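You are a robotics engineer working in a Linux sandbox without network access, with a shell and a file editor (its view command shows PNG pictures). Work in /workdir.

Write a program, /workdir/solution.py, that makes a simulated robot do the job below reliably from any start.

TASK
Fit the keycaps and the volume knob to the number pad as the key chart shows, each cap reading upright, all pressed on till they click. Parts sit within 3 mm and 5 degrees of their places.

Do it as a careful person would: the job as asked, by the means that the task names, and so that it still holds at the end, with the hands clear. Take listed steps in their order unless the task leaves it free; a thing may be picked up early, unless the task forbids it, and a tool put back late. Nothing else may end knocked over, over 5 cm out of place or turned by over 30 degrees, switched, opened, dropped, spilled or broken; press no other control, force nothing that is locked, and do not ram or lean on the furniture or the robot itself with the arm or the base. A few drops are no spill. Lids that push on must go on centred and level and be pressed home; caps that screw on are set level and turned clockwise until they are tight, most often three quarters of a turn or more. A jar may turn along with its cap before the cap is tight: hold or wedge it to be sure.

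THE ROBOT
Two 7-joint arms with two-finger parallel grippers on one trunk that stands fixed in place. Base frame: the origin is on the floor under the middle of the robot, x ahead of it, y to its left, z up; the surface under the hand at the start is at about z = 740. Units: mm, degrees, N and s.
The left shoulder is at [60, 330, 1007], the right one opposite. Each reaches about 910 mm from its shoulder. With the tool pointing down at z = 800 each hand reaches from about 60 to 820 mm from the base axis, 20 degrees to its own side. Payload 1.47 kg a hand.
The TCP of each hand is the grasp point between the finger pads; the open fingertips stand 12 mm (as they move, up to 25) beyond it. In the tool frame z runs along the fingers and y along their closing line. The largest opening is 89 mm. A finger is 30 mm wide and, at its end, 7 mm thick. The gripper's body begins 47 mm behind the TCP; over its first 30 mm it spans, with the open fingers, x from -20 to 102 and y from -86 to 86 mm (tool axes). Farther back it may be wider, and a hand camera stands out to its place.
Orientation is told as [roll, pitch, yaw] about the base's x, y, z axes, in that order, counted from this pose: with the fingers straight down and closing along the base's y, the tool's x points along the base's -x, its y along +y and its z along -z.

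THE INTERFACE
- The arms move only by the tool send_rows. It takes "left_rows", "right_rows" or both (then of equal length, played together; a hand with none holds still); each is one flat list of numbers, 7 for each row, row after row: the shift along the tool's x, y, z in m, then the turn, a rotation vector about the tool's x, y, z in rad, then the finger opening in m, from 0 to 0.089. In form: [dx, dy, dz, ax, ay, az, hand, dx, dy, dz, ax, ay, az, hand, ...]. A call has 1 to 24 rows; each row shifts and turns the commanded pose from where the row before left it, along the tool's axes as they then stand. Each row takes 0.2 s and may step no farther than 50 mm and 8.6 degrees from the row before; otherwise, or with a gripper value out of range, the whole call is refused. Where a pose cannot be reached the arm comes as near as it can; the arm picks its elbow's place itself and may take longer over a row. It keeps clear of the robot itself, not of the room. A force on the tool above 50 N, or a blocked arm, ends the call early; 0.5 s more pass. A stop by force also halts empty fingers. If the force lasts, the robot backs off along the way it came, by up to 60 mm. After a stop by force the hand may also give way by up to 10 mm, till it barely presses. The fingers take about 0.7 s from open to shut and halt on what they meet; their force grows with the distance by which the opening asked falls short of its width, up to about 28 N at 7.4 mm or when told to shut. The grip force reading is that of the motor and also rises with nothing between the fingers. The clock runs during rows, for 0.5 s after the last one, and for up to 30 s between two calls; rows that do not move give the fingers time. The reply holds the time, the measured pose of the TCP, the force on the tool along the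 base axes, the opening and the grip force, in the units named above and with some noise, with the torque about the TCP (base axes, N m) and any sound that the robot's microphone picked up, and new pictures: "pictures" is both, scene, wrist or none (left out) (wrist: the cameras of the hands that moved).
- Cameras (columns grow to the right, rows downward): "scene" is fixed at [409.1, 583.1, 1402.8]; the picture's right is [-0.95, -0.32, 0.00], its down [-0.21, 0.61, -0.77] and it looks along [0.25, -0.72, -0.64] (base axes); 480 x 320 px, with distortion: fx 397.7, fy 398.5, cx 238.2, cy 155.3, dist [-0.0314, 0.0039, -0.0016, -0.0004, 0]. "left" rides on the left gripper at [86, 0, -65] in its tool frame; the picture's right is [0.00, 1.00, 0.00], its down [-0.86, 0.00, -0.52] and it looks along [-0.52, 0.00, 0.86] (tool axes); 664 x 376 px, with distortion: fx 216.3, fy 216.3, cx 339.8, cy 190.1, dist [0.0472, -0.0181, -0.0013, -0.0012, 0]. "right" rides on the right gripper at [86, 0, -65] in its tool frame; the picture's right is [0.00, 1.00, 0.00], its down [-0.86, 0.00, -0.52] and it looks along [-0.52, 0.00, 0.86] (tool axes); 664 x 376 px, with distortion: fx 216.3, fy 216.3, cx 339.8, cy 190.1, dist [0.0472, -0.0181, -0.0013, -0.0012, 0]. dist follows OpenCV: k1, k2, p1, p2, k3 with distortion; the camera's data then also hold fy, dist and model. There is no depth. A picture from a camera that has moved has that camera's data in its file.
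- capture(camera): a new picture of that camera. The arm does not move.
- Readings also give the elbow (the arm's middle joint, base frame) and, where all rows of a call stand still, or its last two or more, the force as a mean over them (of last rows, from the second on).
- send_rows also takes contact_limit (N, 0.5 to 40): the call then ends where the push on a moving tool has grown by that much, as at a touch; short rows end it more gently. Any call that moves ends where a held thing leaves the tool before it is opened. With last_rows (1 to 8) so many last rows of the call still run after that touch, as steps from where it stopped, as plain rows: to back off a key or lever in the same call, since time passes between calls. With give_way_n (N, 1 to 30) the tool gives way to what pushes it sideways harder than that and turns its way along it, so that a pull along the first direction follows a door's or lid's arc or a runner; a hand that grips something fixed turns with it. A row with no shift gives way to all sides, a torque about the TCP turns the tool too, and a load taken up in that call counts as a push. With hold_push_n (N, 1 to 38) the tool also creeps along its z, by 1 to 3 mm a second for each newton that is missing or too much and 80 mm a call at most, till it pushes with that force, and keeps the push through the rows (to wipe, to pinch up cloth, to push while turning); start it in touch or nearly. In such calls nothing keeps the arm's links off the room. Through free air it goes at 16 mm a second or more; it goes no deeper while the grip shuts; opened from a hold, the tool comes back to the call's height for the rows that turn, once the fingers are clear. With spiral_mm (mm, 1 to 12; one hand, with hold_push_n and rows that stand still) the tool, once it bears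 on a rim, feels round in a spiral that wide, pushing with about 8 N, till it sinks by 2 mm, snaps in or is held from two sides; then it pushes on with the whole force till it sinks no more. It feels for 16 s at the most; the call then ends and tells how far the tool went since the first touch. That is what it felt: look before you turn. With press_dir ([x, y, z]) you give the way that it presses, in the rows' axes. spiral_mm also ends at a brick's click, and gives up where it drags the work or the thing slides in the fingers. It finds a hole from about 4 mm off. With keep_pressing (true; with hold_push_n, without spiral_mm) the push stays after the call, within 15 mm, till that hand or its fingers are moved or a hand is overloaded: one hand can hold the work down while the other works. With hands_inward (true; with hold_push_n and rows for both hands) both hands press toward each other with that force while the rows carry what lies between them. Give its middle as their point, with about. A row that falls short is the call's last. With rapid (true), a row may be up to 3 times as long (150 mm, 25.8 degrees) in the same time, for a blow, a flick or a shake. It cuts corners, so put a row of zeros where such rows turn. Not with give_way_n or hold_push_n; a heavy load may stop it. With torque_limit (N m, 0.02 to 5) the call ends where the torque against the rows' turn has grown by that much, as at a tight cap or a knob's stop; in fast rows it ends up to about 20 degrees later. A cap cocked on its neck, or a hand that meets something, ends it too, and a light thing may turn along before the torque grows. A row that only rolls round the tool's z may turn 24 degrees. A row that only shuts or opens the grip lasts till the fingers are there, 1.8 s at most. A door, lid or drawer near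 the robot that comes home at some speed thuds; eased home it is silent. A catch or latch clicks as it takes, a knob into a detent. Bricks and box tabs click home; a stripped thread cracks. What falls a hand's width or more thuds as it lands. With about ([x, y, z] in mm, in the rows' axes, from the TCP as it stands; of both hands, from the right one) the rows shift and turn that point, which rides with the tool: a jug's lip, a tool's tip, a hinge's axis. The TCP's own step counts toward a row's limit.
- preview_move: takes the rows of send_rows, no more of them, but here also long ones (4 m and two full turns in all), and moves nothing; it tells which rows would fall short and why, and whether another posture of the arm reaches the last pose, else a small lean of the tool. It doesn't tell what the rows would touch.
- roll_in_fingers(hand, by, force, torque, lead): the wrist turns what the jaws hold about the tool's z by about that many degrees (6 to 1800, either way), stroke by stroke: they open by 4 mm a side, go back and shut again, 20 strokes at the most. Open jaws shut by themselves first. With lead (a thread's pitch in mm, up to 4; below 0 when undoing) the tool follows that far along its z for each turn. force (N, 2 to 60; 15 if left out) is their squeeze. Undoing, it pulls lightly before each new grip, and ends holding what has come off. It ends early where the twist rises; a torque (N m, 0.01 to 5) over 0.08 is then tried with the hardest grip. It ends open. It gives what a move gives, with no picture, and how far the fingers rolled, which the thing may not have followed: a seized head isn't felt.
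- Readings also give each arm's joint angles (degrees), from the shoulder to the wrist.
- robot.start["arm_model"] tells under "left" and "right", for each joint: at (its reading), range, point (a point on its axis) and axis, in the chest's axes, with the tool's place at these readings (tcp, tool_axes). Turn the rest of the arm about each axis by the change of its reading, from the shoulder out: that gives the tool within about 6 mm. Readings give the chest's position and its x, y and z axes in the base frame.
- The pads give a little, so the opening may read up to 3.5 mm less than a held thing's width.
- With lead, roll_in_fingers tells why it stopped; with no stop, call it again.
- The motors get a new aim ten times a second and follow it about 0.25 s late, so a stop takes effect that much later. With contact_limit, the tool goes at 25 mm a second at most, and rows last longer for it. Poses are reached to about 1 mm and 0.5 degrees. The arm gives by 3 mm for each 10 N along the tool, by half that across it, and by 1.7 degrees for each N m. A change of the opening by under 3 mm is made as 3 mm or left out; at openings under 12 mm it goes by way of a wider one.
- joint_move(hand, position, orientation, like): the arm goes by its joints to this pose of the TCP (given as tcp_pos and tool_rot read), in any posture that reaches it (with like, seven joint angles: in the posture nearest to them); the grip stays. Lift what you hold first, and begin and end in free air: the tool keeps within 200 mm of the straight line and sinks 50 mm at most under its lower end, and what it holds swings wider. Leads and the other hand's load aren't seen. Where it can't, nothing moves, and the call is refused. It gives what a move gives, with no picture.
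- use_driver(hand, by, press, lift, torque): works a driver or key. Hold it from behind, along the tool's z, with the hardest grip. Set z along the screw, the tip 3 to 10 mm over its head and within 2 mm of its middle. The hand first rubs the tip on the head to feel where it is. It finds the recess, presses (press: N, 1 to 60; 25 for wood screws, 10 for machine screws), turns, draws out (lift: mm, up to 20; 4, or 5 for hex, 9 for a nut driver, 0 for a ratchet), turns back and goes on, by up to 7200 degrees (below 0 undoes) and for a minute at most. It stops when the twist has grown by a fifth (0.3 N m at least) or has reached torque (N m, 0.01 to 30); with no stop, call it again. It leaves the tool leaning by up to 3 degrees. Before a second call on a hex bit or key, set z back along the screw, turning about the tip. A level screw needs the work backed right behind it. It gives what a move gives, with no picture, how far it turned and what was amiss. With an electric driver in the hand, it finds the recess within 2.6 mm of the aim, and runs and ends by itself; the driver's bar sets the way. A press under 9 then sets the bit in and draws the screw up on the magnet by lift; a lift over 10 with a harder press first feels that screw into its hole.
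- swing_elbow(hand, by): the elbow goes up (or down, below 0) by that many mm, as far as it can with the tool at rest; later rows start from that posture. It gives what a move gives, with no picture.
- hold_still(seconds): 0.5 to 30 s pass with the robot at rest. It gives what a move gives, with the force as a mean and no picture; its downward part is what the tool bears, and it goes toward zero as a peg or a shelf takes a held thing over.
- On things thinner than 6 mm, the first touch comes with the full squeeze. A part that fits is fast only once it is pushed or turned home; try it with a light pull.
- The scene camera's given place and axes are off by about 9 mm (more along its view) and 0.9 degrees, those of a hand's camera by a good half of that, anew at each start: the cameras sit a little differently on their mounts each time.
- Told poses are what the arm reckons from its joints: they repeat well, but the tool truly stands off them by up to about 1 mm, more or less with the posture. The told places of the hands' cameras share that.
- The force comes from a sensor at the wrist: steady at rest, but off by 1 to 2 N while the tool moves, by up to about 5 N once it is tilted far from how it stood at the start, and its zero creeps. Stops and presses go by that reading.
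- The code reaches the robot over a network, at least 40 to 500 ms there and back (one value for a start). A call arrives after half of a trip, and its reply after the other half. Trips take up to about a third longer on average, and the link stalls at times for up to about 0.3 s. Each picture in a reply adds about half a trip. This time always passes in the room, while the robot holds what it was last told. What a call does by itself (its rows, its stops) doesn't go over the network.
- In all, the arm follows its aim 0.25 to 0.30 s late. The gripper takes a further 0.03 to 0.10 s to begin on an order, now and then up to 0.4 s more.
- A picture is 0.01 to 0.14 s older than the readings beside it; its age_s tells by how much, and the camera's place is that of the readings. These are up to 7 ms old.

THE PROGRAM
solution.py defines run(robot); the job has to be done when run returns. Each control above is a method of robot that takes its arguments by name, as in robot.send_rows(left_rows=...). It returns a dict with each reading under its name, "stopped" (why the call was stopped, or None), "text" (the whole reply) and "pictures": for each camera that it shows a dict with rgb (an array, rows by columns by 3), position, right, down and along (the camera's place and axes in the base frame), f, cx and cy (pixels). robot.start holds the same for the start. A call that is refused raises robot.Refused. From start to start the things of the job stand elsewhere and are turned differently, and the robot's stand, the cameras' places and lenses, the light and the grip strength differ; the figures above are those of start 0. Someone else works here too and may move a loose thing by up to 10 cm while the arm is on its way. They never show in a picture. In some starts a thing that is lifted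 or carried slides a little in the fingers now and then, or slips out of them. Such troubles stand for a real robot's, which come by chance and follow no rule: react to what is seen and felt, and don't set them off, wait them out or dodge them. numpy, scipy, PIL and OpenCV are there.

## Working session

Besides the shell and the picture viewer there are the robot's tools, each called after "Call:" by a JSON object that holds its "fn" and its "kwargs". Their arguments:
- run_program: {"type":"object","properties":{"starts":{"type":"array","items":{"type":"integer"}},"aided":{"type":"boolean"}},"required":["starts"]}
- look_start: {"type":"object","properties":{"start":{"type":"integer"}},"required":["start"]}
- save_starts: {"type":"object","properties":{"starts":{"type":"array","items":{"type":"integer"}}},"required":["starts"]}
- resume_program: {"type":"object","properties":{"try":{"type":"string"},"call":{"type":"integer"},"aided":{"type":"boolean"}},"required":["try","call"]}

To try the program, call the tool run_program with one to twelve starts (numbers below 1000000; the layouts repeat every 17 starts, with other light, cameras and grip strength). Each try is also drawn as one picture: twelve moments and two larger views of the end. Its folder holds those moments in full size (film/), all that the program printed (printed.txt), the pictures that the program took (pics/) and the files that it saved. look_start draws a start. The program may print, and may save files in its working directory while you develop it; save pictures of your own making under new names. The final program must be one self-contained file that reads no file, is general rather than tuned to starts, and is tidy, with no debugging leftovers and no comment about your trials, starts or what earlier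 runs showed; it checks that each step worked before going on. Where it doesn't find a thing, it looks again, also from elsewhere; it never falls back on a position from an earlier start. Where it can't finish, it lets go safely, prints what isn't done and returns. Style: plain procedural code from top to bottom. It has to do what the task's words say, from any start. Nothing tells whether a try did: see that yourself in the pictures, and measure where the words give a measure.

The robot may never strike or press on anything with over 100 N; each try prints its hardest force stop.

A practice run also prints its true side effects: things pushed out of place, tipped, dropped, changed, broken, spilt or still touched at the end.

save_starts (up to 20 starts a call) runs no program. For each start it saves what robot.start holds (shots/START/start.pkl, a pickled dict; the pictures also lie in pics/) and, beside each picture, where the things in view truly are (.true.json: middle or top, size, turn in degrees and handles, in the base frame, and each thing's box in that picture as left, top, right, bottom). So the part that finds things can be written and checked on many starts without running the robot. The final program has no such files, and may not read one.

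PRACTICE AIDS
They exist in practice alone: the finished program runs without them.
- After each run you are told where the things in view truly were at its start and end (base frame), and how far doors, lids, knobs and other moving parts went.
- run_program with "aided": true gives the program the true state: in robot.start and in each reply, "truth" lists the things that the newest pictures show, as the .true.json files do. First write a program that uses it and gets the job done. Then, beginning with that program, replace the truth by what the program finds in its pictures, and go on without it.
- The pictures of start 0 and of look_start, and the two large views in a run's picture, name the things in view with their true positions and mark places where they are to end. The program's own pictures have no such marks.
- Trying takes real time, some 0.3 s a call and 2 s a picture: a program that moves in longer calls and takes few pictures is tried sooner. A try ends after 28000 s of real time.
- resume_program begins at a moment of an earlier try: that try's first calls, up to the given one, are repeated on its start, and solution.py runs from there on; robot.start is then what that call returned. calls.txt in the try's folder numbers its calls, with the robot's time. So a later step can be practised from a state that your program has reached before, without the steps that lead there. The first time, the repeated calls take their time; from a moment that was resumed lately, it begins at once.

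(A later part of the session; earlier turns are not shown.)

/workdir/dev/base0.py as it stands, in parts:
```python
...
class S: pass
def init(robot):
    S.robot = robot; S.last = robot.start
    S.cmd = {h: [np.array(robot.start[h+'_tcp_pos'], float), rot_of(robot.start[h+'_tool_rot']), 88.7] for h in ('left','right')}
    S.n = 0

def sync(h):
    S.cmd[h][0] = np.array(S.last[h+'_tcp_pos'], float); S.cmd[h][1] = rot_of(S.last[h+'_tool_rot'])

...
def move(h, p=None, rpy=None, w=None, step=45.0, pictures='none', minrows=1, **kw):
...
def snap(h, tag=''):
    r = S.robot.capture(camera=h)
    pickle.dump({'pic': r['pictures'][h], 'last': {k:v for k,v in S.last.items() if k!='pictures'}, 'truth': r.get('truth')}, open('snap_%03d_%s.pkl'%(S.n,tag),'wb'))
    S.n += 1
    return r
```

```bash
cd /workdir/runs/002_start0; ls . pics film; cut -c1-400 printed.txt | head -60; cat calls.txt | head -10
```

```text
.:
calls.txt
film
film.png
pics
printed.txt
snap_000_.pkl
snap_001_.pkl
snap_002_.pkl
snap_003_.pkl
snap_004_.pkl
snap_005_.pkl
snap_006_.pkl
snap_007_.pkl
snap_008_.pkl
snap_009_.pkl
snap_010_.pkl
snap_011_.pkl
snap_012_.pkl
snap_013_.pkl
snap_014_.pkl
solution.py

film:
00_0s.png
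01_5s.png
02_5s.png
03_11s.png
04_17s.png
05_17s.png
06_22s.png
07_22s.png
08_28s.png
09_35s.png
10_35s.png
11_36s.png

pics:
000_left.json
000_left.png
000_right.json
000_right.png
000_scene.json
000_scene.png
002_left.json
002_left.png
004_left.json
004_left.png
007_left.json
007_left.png
009_left.json
009_left.png
011_left.json
011_left.png
014_left.json
014_left.png
017_left.json
017_left.png
020_left.json
020_left.png
024_left.json
024_left.png
026_left.json
026_left.png
028_left.json
028_left.png
031_left.json
031_left.png
033_left.json
033_left.png
035_left.json
035_left.png
038_left.json
038_left.png
[{'name': 'number pad', 'centre': [659.0, -25.0, 754.0], 'size': [102.0, 132.0, 28.0], 'yaw': 83.0, 'tilt': 0, 'foot_top_z': [740.0, 768.0]}, {'name': 'volume knob', 'centre': [585.0, 96.0, 747.0], 'size': [20.0, 20.0, 15.0], 'yaw': 93.0, 'tilt': 0, 'foot_top_z': [740.0, 755.0]}, {'name': 'seven keycap', 'centre': [502.0, -108.0, 746.0], 'size': [17.0, 17.0, 12.0], 'yaw': 176.0, 'tilt': 0, 'foot_t
t2.7 left cmd [629. -25. 900.] got [628.8, -25.4, 902.0] [0.0, 0.0, 0.1] F [0.3, -0.1, 0.2] T [0.01, 0.05, 0.0] w 88.7 0.0 stop None
    ["left joints allow a turn about the tool's z of: [30.0, -340.0]"]
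dict_keys(['stopped', 'text', 'taken', 'truth', 'pictures']) taken
t4.2 left cmd [679. -25. 830.] got [679.5, -25.2, 832.8] [0.0, 0.0, 0.1] F [0.1, -0.3, 0.5] T [0.05, 0.03, -0.02] w 88.7 0.1 stop None
    ["left joints allow a turn about the tool's z of: [30.0, -340.0]"]
t5.5 left cmd [689. -25. 795.] got [690.2, -26.0, 802.1] [-0.2, -0.3, -7.2] F [0.4, -0.2, 1.9] T [0.02, 0.08, 0.01] w 88.7 0.3 stop None
    ["left joints allow a turn about the tool's z of: [20.0, -340.0]"]
t7.8 left cmd [639. -25. 795.] got [639.7, -24.6, 794.3] [0.1, 0.2, -7.0] F [0.2, -0.2, -0.3] T [0.01, 0.03, 0.0] w 88.7 0.1 stop None
    ["left joints allow a turn about the tool's z of: [20.0, -350.0]"]
t9.7 left cmd [639. -25. 795.] got [639.7, -24.7, 794.6] [0.1, 0.1, -7.0] F [0.0, -0.1, -0.1] T [0.01, 0.0, 0.0] w 0.0 22.8 stop None
    ["left joints allow a turn about the tool's z of: [20.0, -350.0]"]
t11.2 left cmd [639. -25. 795.] got [639.7, -24.7, 794.7] [0.1, 0.1, -7.0] F [0.1, -0.1, -0.2] T [0.0, 0.01, 0.0] w 16.7 0.1 stop None
    ["left joints allow a turn about the tool's z of: [20.0, -350.0]"]
t13.9 left cmd [639.  -5. 850.] got [640.5, -13.6, 822.6] [0.0, 0.0, -53.2] F [0.2, 0.0, 0.3] T [0.0, 0.02, 0.0] w 88.3 0.0 stop None
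    ['left hand out of reach, approached as far as the arm can: row 7 (row 7: joint 7 at its end (1 is at the shoulder); short by 4.0 mm and 6.0 degrees)', "left joints allow a turn about the tool's z of: [0.0, -350.0]"]
t14.9 left cmd [659. -55. 795.] got [641.2, -15.4, 820.5] [0.0, 0.1, -53.3] F [0.1, -0.1, 0.0] T [0.01, 0.01, -0.01] w 88.3 0.0 stop None
    ['left hand out of reach, approached as far as the arm can: row 1 (row 1: joint 7 at its end (1 is at the shoulder); short by 35.0 mm and 0.0 degrees)', "left joints allow a turn about the tool's z of: [0.0, -350.0]"]
t16.6 left cmd [659.  -5. 795.] got [606.4, 20.5, 820.1] [0.1, 0.0, -53.3] F [0.0, -0.3, -0.3] T [0.04, 0.0, 0.0] w 88.3 0.1 stop None
    ["left joints allow a turn about the tool's z of: [0.0, -340.0]"]
t20.3 left cmd [659.  -5. 850.] got [607.0, 20.9, 875.0] [-0.1, -0.2, 43.9] F [-0.1, -0.1, -0.1] T [0.02, -0.01, 0.0] w 88.3 0.1 stop None
    ["left joints allow a turn about the tool's z of: [100.0, -250.0]"]
t21.8 left cmd [650.  96. 790.] got [530.1, 87.7, 815.2] [-0.2, 0.1, 43.8] F [0.2, -0.1, 0.1] T [0.0, 0.03, 0.0] w 88.3 0.2 stop None
    ["left joints allow a turn about the tool's z of: [110.0, -240.0]"]
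t23.7 left cmd [721. 219. 790.] got [496.2, 225.7, 814.9] [-0.3, 0.1, 43.7] F [0.1, -0.5, 0.1] T [0.09, 0.0, -0.01] w 88.3 0.1 stop None
    ["left joints allow a turn about the tool's z of: [100.0, -250.0]"]
t25.4 left cmd [629. 156. 790.] got [473.8, 117.1, 815.0] [0.1, 0.0, 43.9] F [0.2, 0.0, 0.2] T [0.0, 0.02, 0.0] w 88.3 0.1 stop None
    ["left joints allow a turn about the tool's z of: [110.0, -230.0]"]
t28.3 left cmd [590. -20. 790.] got [568.1, -36.8, 814.9] [-0.1, 0.1, 43.8] F [0.1, -0.2, 0.2] T [0.03, 0.01, -0.01] w 88.3 0.1 stop None
    ["left joints allow a turn about the tool's z of: [110.0, -240.0]"]
t30.9 left cmd [501.  57. 790.] got [449.6, -43.0, 814.6] [0.0, 0.0, 43.8] F [0.1, 0.0, 0.1] T [0.01, 0.02, 0.0] w 88.3 0.0 stop None
    ["left joints allow a turn about the tool's z of: [120.0, -220.0]"]
t33.0 left cmd [524. -87. 790.] got [565.9, -132.1, 815.8] [0.0, 0.1, 43.7] F [-0.2, -0.3, -0.1] T [0.03, -0.01, 0.0] w 88.3 0.1 stop None
    ["left joints allow a turn about the tool's z of: [100.0, -240.0]"]
t35.2 left cmd [447.  77. 790.] got [397.1, -65.8, 814.9] [-0.1, 0.0, 43.8] F [0.1, -0.4, 0.0] T [0.06, 0.02, 0.0] w 88.3 0.0 stop None
    ["left joints allow a turn about the tool's z of: [130.0, -210.0]"]
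taken
1 2.7 s send_rows
2 2.9 s capture
3 4.2 s send_rows
4 4.4 s capture
5 5.5 s send_rows
6 5.7 s capture
7 7.8 s send_rows
8 8.0 s capture
9 9.7 s send_rows
10 9.9 s capture
```

```bash
cd /workdir; cat > dev/mont.py <<'EOF'
import sys,cv2,numpy as np
# mont.py out cols scale [crop=x0,y0,x1,y1] files...
out,cols,sc=sys.argv[1],int(sys.argv[2]),float(sys.argv[3]); fs=sys.argv[4:]
crop=None; gam=1.0
while '=' in fs[0]:
    k,v=fs.pop(0).split('=')
    if k=='crop': crop=list(map(int,v.split(',')))
    if k=='gam': gam=float(v)
ims=[]
for f in fs:
    im=cv2.imread(f)
    if crop: im=im[crop[1]:crop[3],crop[0]:crop[2]]
    im=(255*(im/255.)**gam).astype(np.uint8)
    im=cv2.resize(im,None,fx=sc,fy=sc,interpolation=cv2.INTER_CUBIC)
    cv2.putText(im,f.split('/')[-1],(3,12),0,0.4,(0,255,255),1)
    ims.append(im)
H=max(i.shape[0] for i in ims);W=max(i.shape[1] for i in ims)
ims=[np.pad(i,((0,H-i.shape[0]),(0,W-i.shape[1]),(0,0))) for i in ims]
while len(ims)%cols: ims.append(ims[0]*0)
cv2.imwrite(out,np.vstack([np.hstack(ims[i:i+cols]) for i in range(0,len(ims),cols)]))
EOF
P=runs/002_start0/pics; python3 dev/mont.py v/a.png 2 2.2 crop=180,100,500,376 gam=0.7 $P/004_left.png $P/007_left.png $P/011_left.png $P/014_left.png
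```

```text
(no output)
```

View /workdir/v/a.png

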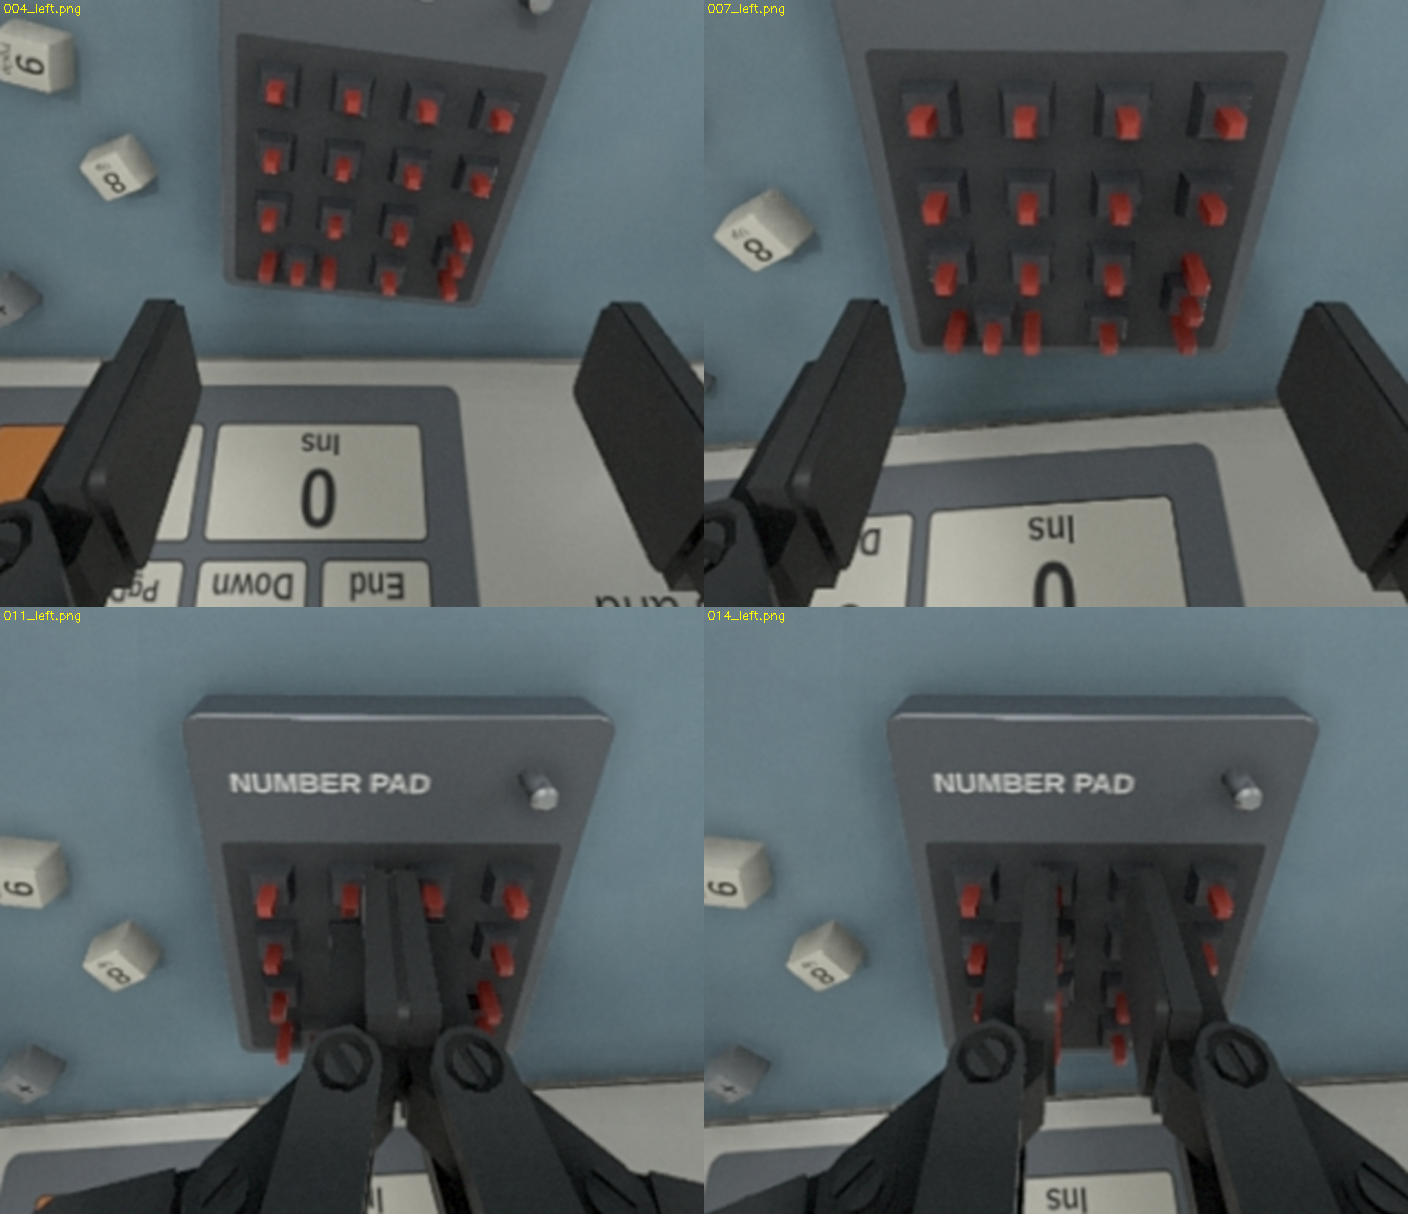

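```bash
cd /workdir; P=runs/002_start0/pics; python3 dev/mont.py v/a.png 2 1.15 gam=0.8 $P/024_left.png $P/026_left.png $P/028_left.png $P/031_left.png $P/033_left.png $P/035_left.png;  python3 dev/mont.py v/b.png 1 6 crop=290,120,480,260 gam=0.7 $P/009_left.png
```

```text
(no output)
```

View /workdir/v/a.png

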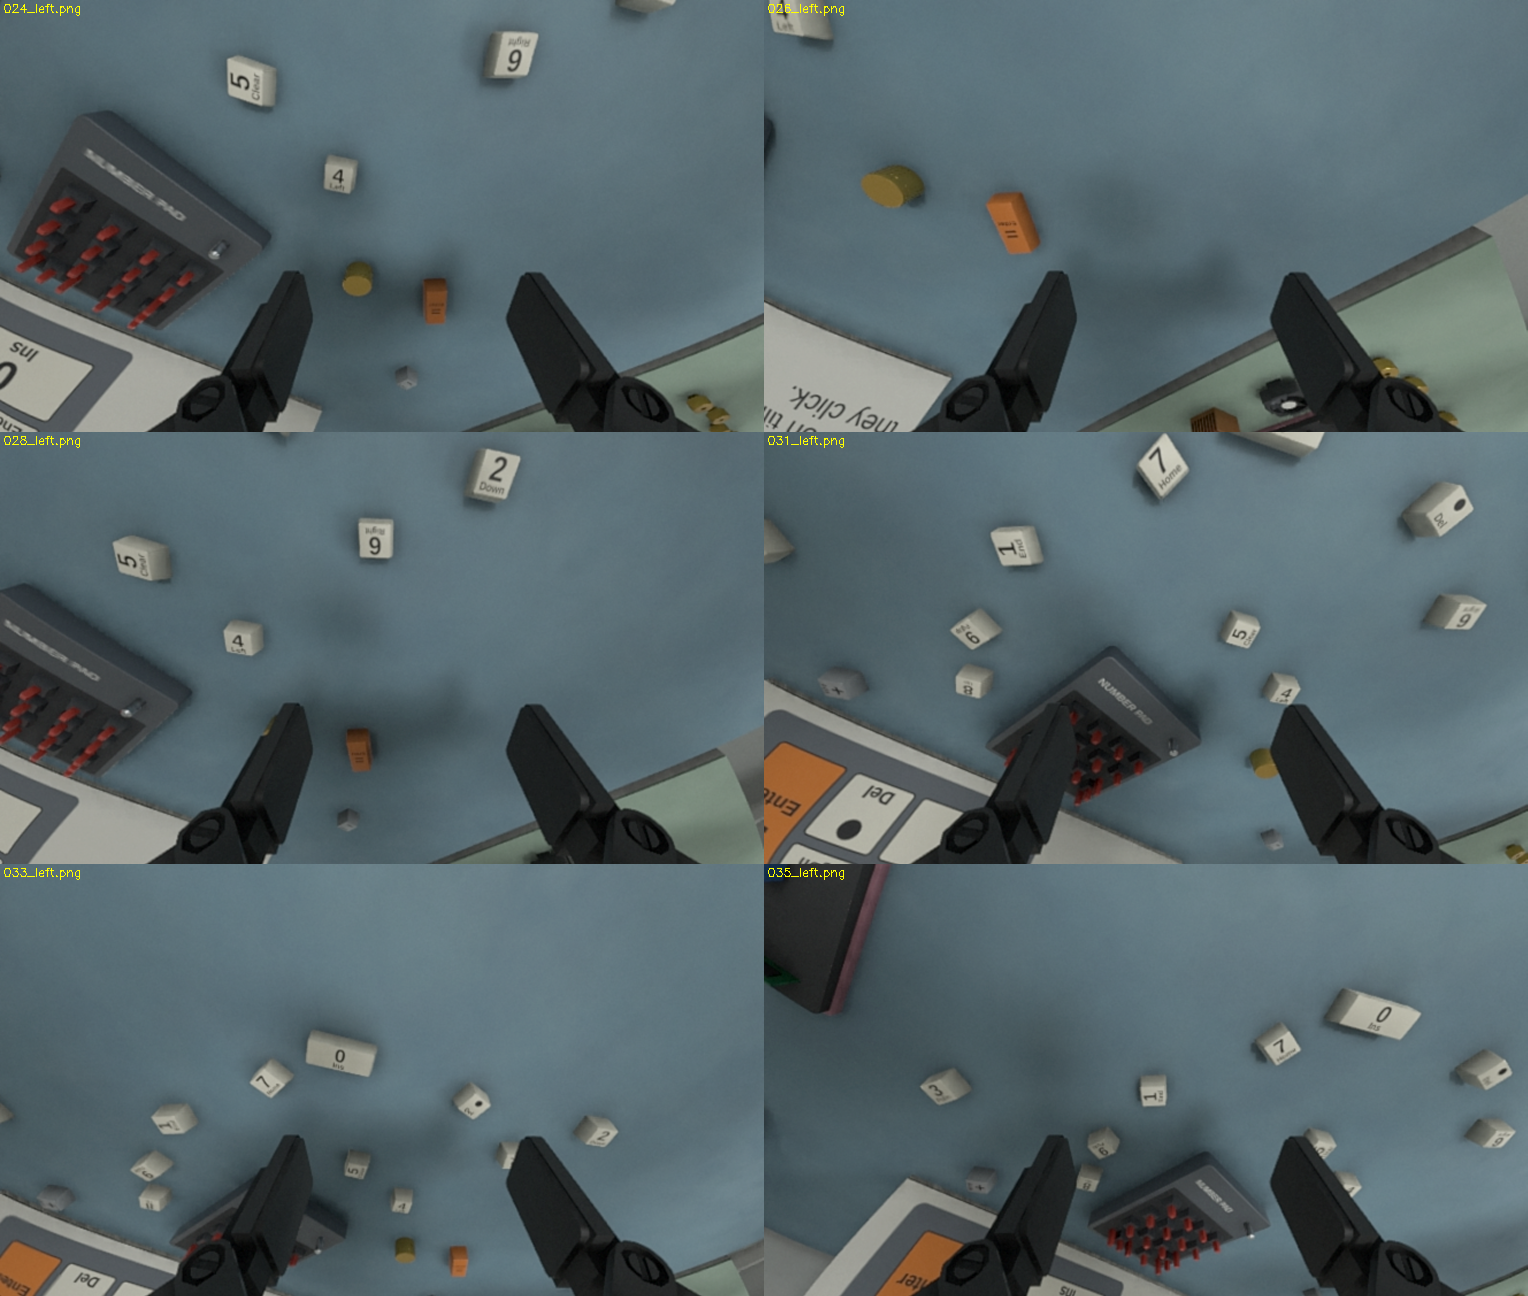

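View /workdir/v/b.png

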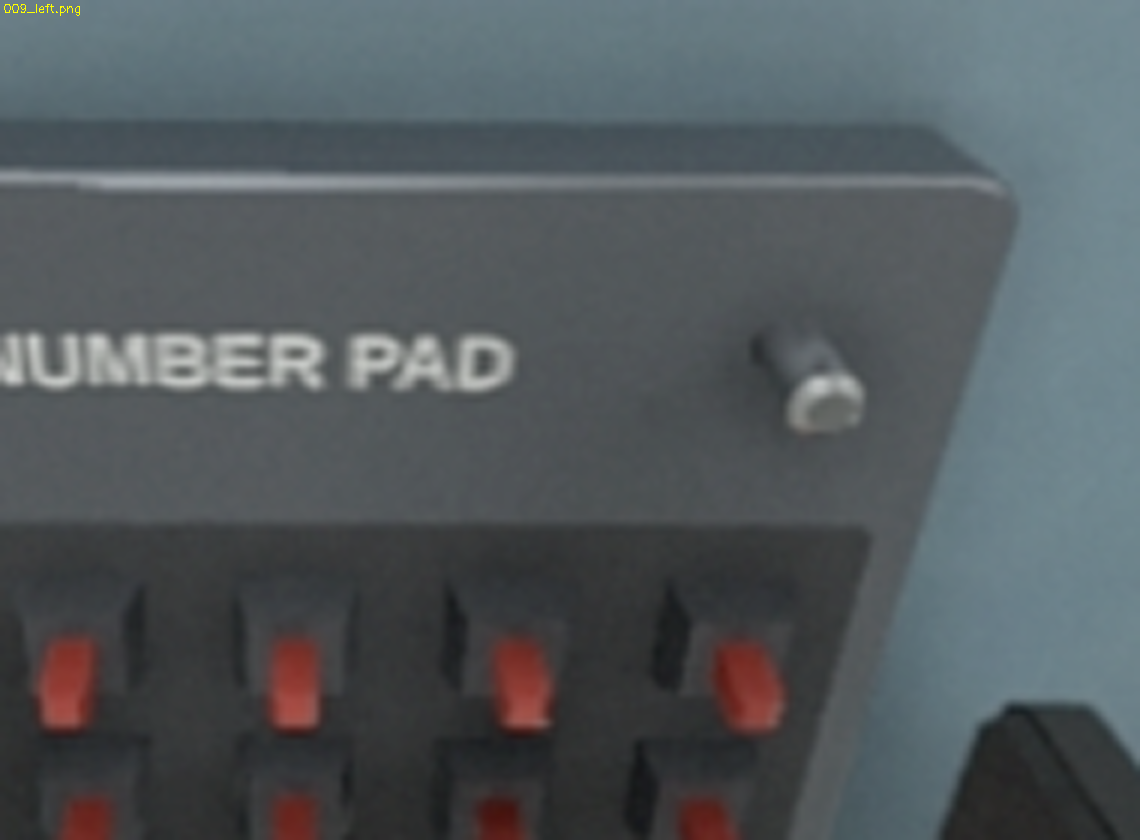

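```bash
cd /workdir; python3 -c "
import json,pickle,numpy as np
np.set_printoptions(linewidth=200,suppress=True)
for i in range(17):
    T={}
    for c in ['scene','left','right']:
        for t in json.load(open(f'shots/{i}/pics/000_{c}.true.json'))['things']: T[t['name']]=t
    p=T['number pad'];a=np.radians(p['yaw']);R=np.array([[np.cos(a),-np.sin(a)],[np.sin(a),np.cos(a)]])
    st=np.array([[x,y] for x in (-33,33) for y in (-48,18,48)])@R.T+p['centre'][:2]
    L=np.array([60,330]);Rr=np.array([60,-330])
    P=np.array([t['centre'][:2] for n,t in T.items() if n!='number pad'])
    dl=np.linalg.norm(P-L,axis=1);dr=np.linalg.norm(P-Rr,axis=1)
    sl=np.linalg.norm(st-L,axis=1);sr=np.linalg.norm(st-Rr,axis=1)
    print(i,'yaw',p['yaw'],'stem L %d-%d R %d-%d best %d'%(sl.min(),sl.max(),sr.min(),sr.max(),np.minimum(sl,sr).max()),'caps best',np.sort(np.minimum(dl,dr))[-4:].round(),'L',np.sort(dl)[-3:].round(),'R',np.sort(dr)[-3:].round())
"
```

```text
0 yaw 83.0 stem L 639-753 R 613-730 best 728 caps best [607. 612. 648. 691.] L [757. 825. 843.] R [691. 700. 810.]
1 yaw 42.0 stem L 655-770 R 715-799 best 770 caps best [668. 670. 705. 722.] L [722. 751. 833.] R [842. 864. 904.]
2 yaw -20.0 stem L 652-729 R 648-764 best 720 caps best [594. 619. 688. 690.] L [690. 811. 841.] R [804. 811. 823.]
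3 yaw -89.0 stem L 596-713 R 578-694 best 679 caps best [645. 676. 681. 691.] L [779. 812. 866.] R [754. 803. 806.]
4 yaw 5.0 stem L 324-411 R 641-757 best 411 caps best [656. 659. 701. 724.] L [701. 765. 811.] R [781. 796. 847.]
5 yaw 172.0 stem L 690-791 R 608-713 best 713 caps best [602. 649. 649. 709.] L [762. 825. 882.] R [785. 793. 832.]
6 yaw -115.0 stem L 605-719 R 401-516 best 516 caps best [633. 646. 650. 712.] L [799. 823. 867.] R [712. 720. 741.]
7 yaw 2.0 stem L 761-874 R 619-702 best 702 caps best [582. 615. 673. 700.] L [767. 844. 880.] R [615. 710. 784.]
8 yaw 160.0 stem L 680-781 R 476-585 best 585 caps best [659. 673. 682. 697.] L [750. 774. 837.] R [711. 764. 803.]
9 yaw -14.0 stem L 625-718 R 577-690 best 688 caps best [564. 575. 591. 653.] L [814. 817. 971.] R [669. 726. 752.]
10 yaw 94.0 stem L 552-665 R 423-537 best 537 caps best [676. 684. 695. 696.] L [845. 851. 914.] R [696. 787. 842.]
11 yaw -3.0 stem L 678-775 R 692-798 best 750 caps best [623. 700. 718. 765.] L [718. 796. 887.] R [882. 895. 898.]
12 yaw -176.0 stem L 649-760 R 602-697 best 697 caps best [598. 607. 655. 712.] L [684. 693. 712.] R [757. 763. 775.]
13 yaw 116.0 stem L 622-733 R 664-765 best 733 caps best [622. 624. 635. 699.] L [714. 726. 852.] R [775. 801. 861.]
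14 yaw 93.0 stem L 690-807 R 634-746 best 746 caps best [695. 723. 725. 739.] L [850. 884. 924.] R [771. 835. 860.]
15 yaw 97.0 stem L 599-712 R 487-598 best 598 caps best [600. 644. 684. 695.] L [831. 841. 874.] R [700. 704. 755.]
16 yaw -127.0 stem L 574-691 R 872-949 best 691 caps best [693. 718. 743. 759.] L [774. 809. 903.] R [ 751.  833. 1005.]
```

Call:
{"fn": "save_starts", "kwargs": {"starts": [17,18,34,1001]}}

```text
shots/17: start.pkl, pics/000_scene.true.json, pics/000_right.true.json, pics/000_left.true.json
shots/18: start.pkl, pics/000_scene.true.json, pics/000_right.true.json, pics/000_left.true.json
shots/34: start.pkl, pics/000_scene.true.json, pics/000_right.true.json, pics/000_left.true.json
shots/1001: start.pkl, pics/000_scene.true.json, pics/000_right.true.json, pics/000_left.true.json
```

```bash
cd /workdir; cat > dev/common.py <<'EOF'
import json,pickle,numpy as np
def truth(i):
    T={}
    for c in ['scene','left','right']:
        for t in json.load(open(f'/workdir/shots/{i}/pics/000_{c}.true.json'))['things']: T[t['name']]=t
    return T
def start(i): return pickle.load(open(f'/workdir/shots/{i}/start.pkl','rb'))
EOF
python3 -c "
import sys; sys.path.insert(0,'dev')
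from common import *
for i in [0,17,34,1,18,15,1001]:
    T=truth(i);d=start(i)
    print(i,[(T[n]['centre'],T[n]['yaw']) for n in ['number pad','one keycap','volume knob']],d['left_tcp_pos'],d['pictures']['scene']['position'],d['pictures']['left']['cx'],d['pictures']['left']['dist'])
"
cat > dev/rect.py <<'EOF'
import numpy as np, cv2, pickle
def proj(pic,P):
    P=np.asarray(P,float)-pic['position']
    z=P@pic['along'];x=P@pic['right']/z;y=P@pic['down']/z
    k1,k2,p1,p2,k3=pic['dist'];r2=x*x+y*y;g=1+r2*(k1+r2*(k2+r2*k3))
    return np.stack([pic['f']*(x*g+2*p1*x*y+p2*(r2+2*x*x))+pic['cx'],pic['fy']*(y*g+p1*(r2+2*y*y)+2*p2*x*y)+pic['cy']],-1)
def rect(pic,c,yaw,z,half,s):
    a=np.radians(yaw);ex=np.array([np.cos(a),np.sin(a),0]);ey=np.array([-np.sin(a),np.cos(a),0])
    u=np.arange(-half[0],half[0]+1e-6,1/s);v=np.arange(-half[1],half[1]+1e-6,1/s)
    U,V=np.meshgrid(u,v);P=np.array([c[0],c[1],z])+U[...,None]*ex-V[...,None]*ey
    m=proj(pic,P).astype(np.float32)
    return cv2.remap(pic['rgb'],m[...,0],m[...,1],cv2.INTER_CUBIC)
EOF
python3 -c "
import sys; sys.path.insert(0,'dev')
from rect import *
ims=[]
for k,z in [(1,768),(2,768),(3,768),(3,752)]:
    d=pickle.load(open('runs/002_start0/snap_%03d_.pkl'%k,'rb'))
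    im=rect(d['pic'],[659,-25],83,z,(70,80),5)
    im=(255*(im/255)**.6).astype(np.uint8)
    for x in range(-70,71,10): im[::4,(x+70)*5]=(255,255,0)
    for y in range(-80,81,10): im[(y+80)*5,::4]=(255,255,0)
    ims.append(im[...,::-1])
cv2.imwrite('v/a.png',np.vstack([np.hstack(ims[:2]),np.hstack(ims[2:])]))
"
```

```text
0 [([659.0, -25.0, 754.0], 83.0), ([575.0, -137.0, 746.0], -133.0), ([585.0, 96.0, 747.0], 93.0)] [444.9, 126.7, 1019.7] [ 409.1  583.1 1402.8] 339.8 [ 0.0472 -0.0181 -0.0013 -0.0012  0.    ]
17 [([659.0, -25.0, 754.0], 83.0), ([575.0, -137.0, 746.0], -133.0), ([585.0, 96.0, 747.0], 93.0)] [453.2, 94.9, 1005.7] [ 212.3  526.8 1359.4] 339.8 [ 0.0472 -0.0181 -0.0013 -0.0012  0.    ]
34 [([659.0, -25.0, 754.0], 83.0), ([575.0, -137.0, 746.0], -133.0), ([585.0, 96.0, 747.0], 93.0)] [446.3, 122.5, 1053.8] [ 389.3  621.9 1338.6] 339.8 [ 0.0472 -0.0181 -0.0013 -0.0012  0.    ]
1 [([715.0, 48.0, 754.0], 42.0), ([741.0, -149.0, 746.0], 79.0), ([490.0, -46.0, 747.0], -154.0)] [399.6, 233.8, 1074.5] [ 439.   707.8 1377.1] 339.8 [ 0.0472 -0.0181 -0.0013 -0.0012  0.    ]
18 [([715.0, 48.0, 754.0], 42.0), ([741.0, -149.0, 746.0], 79.0), ([490.0, -46.0, 747.0], -154.0)] [413.3, 338.3, 1018.5] [ 315.3 -557.3 1346.7] 339.8 [ 0.0472 -0.0181 -0.0013 -0.0012  0.    ]
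15 [([553.0, -103.0, 754.0], 97.0), ([415.0, -170.0, 746.0], 159.0), ([433.0, -265.0, 747.0], 38.0)] [446.8, 119.7, 995.8] [ 234.5  663.  1125.6] 339.8 [ 0.0472 -0.0181 -0.0013 -0.0012  0.    ]
1001 [([553.0, -103.0, 754.0], 97.0), ([415.0, -170.0, 746.0], 159.0), ([433.0, -265.0, 747.0], 38.0)] [439.8, 144.7, 1010.0] [ 379.5 -749.5 1339.3] 339.8 [ 0.0472 -0.0181 -0.0013 -0.0012  0.    ]
```

View /workdir/v/a.png

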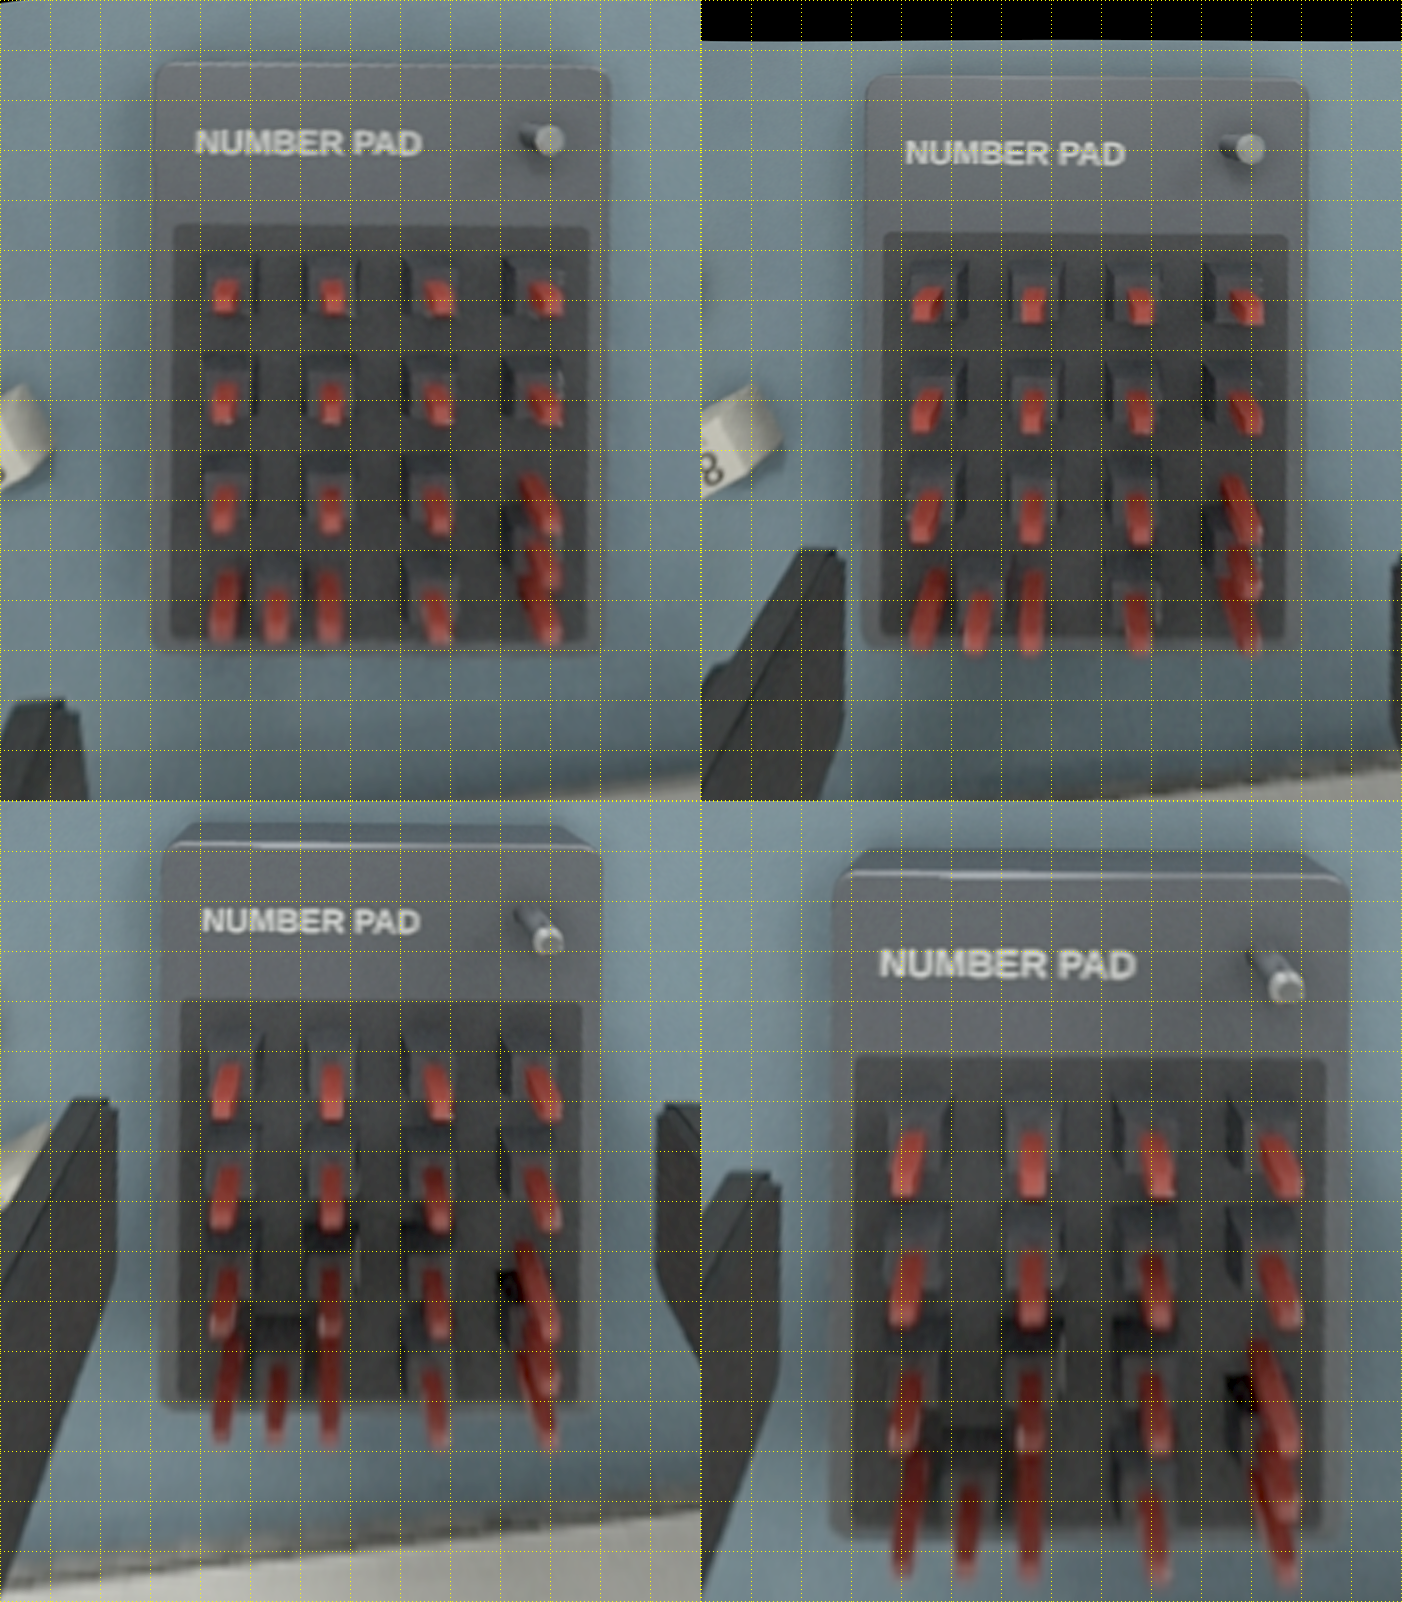

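```bash
cd /workdir; python3 -c "
import sys; sys.path.insert(0,'dev')
from common import *
for n,t in truth(10).items(): print(n,t['centre'],t['yaw'])
"
cat > dev/ex2.py <<'EOF'

def settle(h, n=2):
    return move(h, minrows=n)

def go(h, p, rpy, w=None):
    move(h, p, rpy, w); settle(h)

def run(robot):
    init(robot)
    T = {t['name']: t for t in robot.start['truth']}
    pad = np.array(T['number pad']['centre'])
    h='right'
    move('left', [350, 380, 1000], [0,0,0])
    go(h, [380,-380,800], [0,0,-20])
    for w in [0, 8, 14, 17, 22, 30, 50, 70, 89]:
        move(h, [380,-380,772], w=w, minrows=6)
        print('TOUCH', w)
        move(h, [380,-380,745], step=1.2, contact_limit=3)
        r=robot.hold_still(seconds=0.5); S.last=r; print('   held', r[h+'_tcp_pos'], r[h+'_contact_force'], r[h+'_grip_width']); sync(h)
        move(h, [380,-380,775]); settle(h)
    go(h, [pad[0],pad[1],880], [0,0,10], 89)
    for yaw in [10,-35,-86,-130,-176,-220,-266]:
        a=np.radians(yaw); f=np.array([np.cos(a),np.sin(a),0]); 
        for d,z in [(60,850),(70,800),(20,800)]:
            go(h, np.array([pad[0],pad[1],z])+f*d, [0,0,yaw]); snap(h,'pad')
    go(h, [pad[0],pad[1],880], [0,0,-180])
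    go(h, [pad[0],pad[1],880], [0,0,-86])
    for rp in [(20,0),(-20,0),(0,20),(0,-20)]:
        go(h, [pad[0],pad[1]-40,830], [rp[0],rp[1],-86]); snap(h,'pad')
    go(h, [pad[0],pad[1],880], [0,0,0])
EOF
cat dev/base0.py dev/ex2.py > solution.py
```

```text
number pad [485.0, -106.0, 754.0] 94.0
volume knob [737.0, -175.0, 747.0] -100.0
seven keycap [643.0, -42.0, 746.0] -75.0
eight keycap [416.0, 10.0, 746.0] -40.0
nine keycap [583.0, -219.0, 746.0] -1.0
minus keycap [487.0, -4.0, 746.0] 62.0
four keycap [565.0, -20.0, 746.0] -77.0
five keycap [488.0, 148.0, 746.0] -142.0
six keycap [696.0, -236.0, 746.0] -40.0
plus keycap [708.0, -76.0, 746.0] -159.0
one keycap [735.0, -286.0, 746.0] -107.0
two keycap [728.0, 182.0, 746.0] 98.0
three keycap [643.0, -198.0, 746.0] 0.0
enter keycap [601.0, -132.0, 746.0] -174.0
zero keycap [432.0, 115.0, 746.0] -109.0
point keycap [676.0, 160.0, 746.0] 151.0
```

Call:
{"fn": "run_program", "kwargs": {"starts": [10], "aided": true}}

```text
start 10: the program ran to its end; ended at 163 s after 131 calls; force stops 0; side effects: none; picture: runs/004_start10/film.png
truly, at the start (base frame, mm): number pad middle [485.0, -106.0, 754.0], turned 94.0 degrees; volume knob middle [737.0, -175.0, 747.0], turned -100.0 degrees; seven keycap middle [643.0, -42.0, 746.0], turned -75.0 degrees; eight keycap middle [416.0, 10.0, 746.0], turned -40.0 degrees; nine keycap middle [583.0, -219.0, 746.0], turned -1.0 degrees; minus keycap middle [487.0, -4.0, 746.0], turned 62.0 degrees; four keycap middle [565.0, -20.0, 746.0], turned -77.0 degrees; five keycap middle [488.0, 148.0, 746.0], turned -142.0 degrees; six keycap middle [696.0, -236.0, 746.0], turned -40.0 degrees; plus keycap middle [708.0, -76.0, 746.0], turned -159.0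 degrees; one keycap middle [735.0, -286.0, 746.0], turned -107.0 degrees; two keycap middle [728.0, 182.0, 746.0], turned 98.0 degrees; three keycap middle [643.0, -198.0, 746.0], turned 0.0 degrees; enter keycap middle [601.0, -132.0, 746.0], turned -174.0 degrees; zero keycap middle [432.0, 115.0, 746.0], turned -109.0 degrees; point keycap middle [676.0, 160.0, 746.0], turned 151.0 degrees
truly, at the end (base frame, mm): number pad middle [485.0, -106.0, 754.0], turned 94.0 degrees; volume knob middle [737.0, -175.0, 747.0], turned -100.0 degrees; seven keycap middle [643.0, -42.0, 746.0], turned -75.0 degrees; eight keycap middle [416.0, 10.0, 746.0], turned -40.0 degrees; nine keycap middle [583.0, -219.0, 746.0], turned -1.0 degrees; minus keycap middle [487.0, -4.0, 746.0], turned 62.0 degrees; four keycap middle [565.0, -20.0, 746.0], turned -77.0 degrees; five keycap middle [488.0, 148.0, 746.0], turned -142.0 degrees; six keycap middle [696.0, -236.0, 746.0], turned -40.0 degrees; plus keycap middle [708.0, -76.0, 746.0], turned -159.0 degrees; one keycap middle [735.0, -286.0, 746.0], turned -107.0 degrees; two keycap middle [728.0, 182.0, 746.0], turned 98.0 degrees; three keycap middle [643.0, -198.0, 746.0], turned 0.0 degrees; enter keycap middle [601.0, -132.0, 746.0], turned -174.0 degrees; zero keycap middle [432.0, 115.0, 746.0], turned -109.0 degrees; point keycap middle [676.0, 160.0, 746.0], turned 151.0 degrees
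1] w 88.9 0.1 stop None
    ["right joints allow a turn about the tool's z of: [230.0, -150.0]"]
t147.0 right cmd [ 485. -106.  880.] got [484.6, -105.7, 877.8] [0.0, 0.0, -86.1] F [0.1, 0.5, 0.0] T [-0.06, 0.01, -0.01] w 88.9 0.0 stop None
    ["right joints allow a turn about the tool's z of: [230.0, -150.0]"]
t148.3 right cmd [ 485. -146.  830.] got [484.5, -146.5, 827.8] [19.9, -0.1, -85.9] F [0.3, 0.7, 0.2] T [-0.08, 0.04, -0.06] w 88.9 0.1 stop None
    ["right joints allow a turn about the tool's z of: [210.0, -160.0]"]
t149.5 right cmd [ 485. -146.  830.] got [484.5, -146.2, 828.2] [20.0, -0.1, -85.9] F [0.5, 1.2, 0.2] T [-0.15, 0.07, -0.08] w 88.9 0.1 stop None
    ["right joints allow a turn about the tool's z of: [210.0, -160.0]"]
t151.4 right cmd [ 485. -146.  830.] got [484.5, -145.8, 828.6] [-20.1, 0.0, -86.1] F [0.0, -0.4, -0.4] T [0.06, 0.01, -0.02] w 88.9 0.0 stop None
    ["right joints allow a turn about the tool's z of: [240.0, -150.0]"]
t152.6 right cmd [ 485. -146.  830.] got [484.6, -146.1, 828.6] [-19.9, -0.1, -86.1] F [0.0, -0.4, -0.4] T [0.05, 0.01, -0.01] w 88.9 0.1 stop None
    ["right joints allow a turn about the tool's z of: [240.0, -150.0]"]
t154.4 right cmd [ 485. -146.  830.] got [484.1, -145.6, 828.8] [-0.1, 19.9, -85.9] F [0.5, 0.3, 0.0] T [-0.03, 0.08, 0.01] w 88.9 0.2 stop None
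    ["right joints allow a turn about the tool's z of: [270.0, -140.0]"]
t155.5 right cmd [ 485. -146.  830.] got [484.4, -146.0, 828.2] [-0.3, 19.8, -86.0] F [0.7, 0.2, 0.1] T [-0.02, 0.1, 0.02] w 88.9 0.0 stop None
    ["right joints allow a turn about the tool's z of: [270.0, -140.0]"]
t157.5 right cmd [ 485. -146.  830.] got [484.8, -146.2, 828.4] [0.0, -20.3, -86.1] F [-0.2, 0.0, 0.1] T [0.0, -0.03, 0.01] w 88.9 0.1 stop None
    ["right joints allow a turn about the tool's z of: [210.0, -160.0]"]
t158.6 right cmd [ 485. -146.  830.] got [484.4, -145.7, 828.3] [0.0, -20.3, -86.0] F [-0.2, 0.1, -0.3] T [-0.02, -0.03, 0.01] w 88.9 0.0 stop None
    ["right joints allow a turn about the tool's z of: [210.0, -160.0]"]
t161.8 right cmd [ 485. -106.  880.] got [484.4, -106.0, 877.9] [0.0, -0.2, -0.1] F [0.1, -0.1, -0.2] T [0.02, 0.01, -0.01] w 88.9 0.0 stop None
    ["right joints allow a turn about the tool's z of: [320.0, -70.0]"]
t162.9 right cmd [ 485. -106.  880.] got [484.3, -106.1, 877.7] [-0.1, -0.2, -0.2] F [0.0, 0.0, -0.2] T [0.02, 0.0, -0.01] w 88.9 0.2 stop None
    ["right joints allow a turn about the tool's z of: [320.0, -70.0]"]
```

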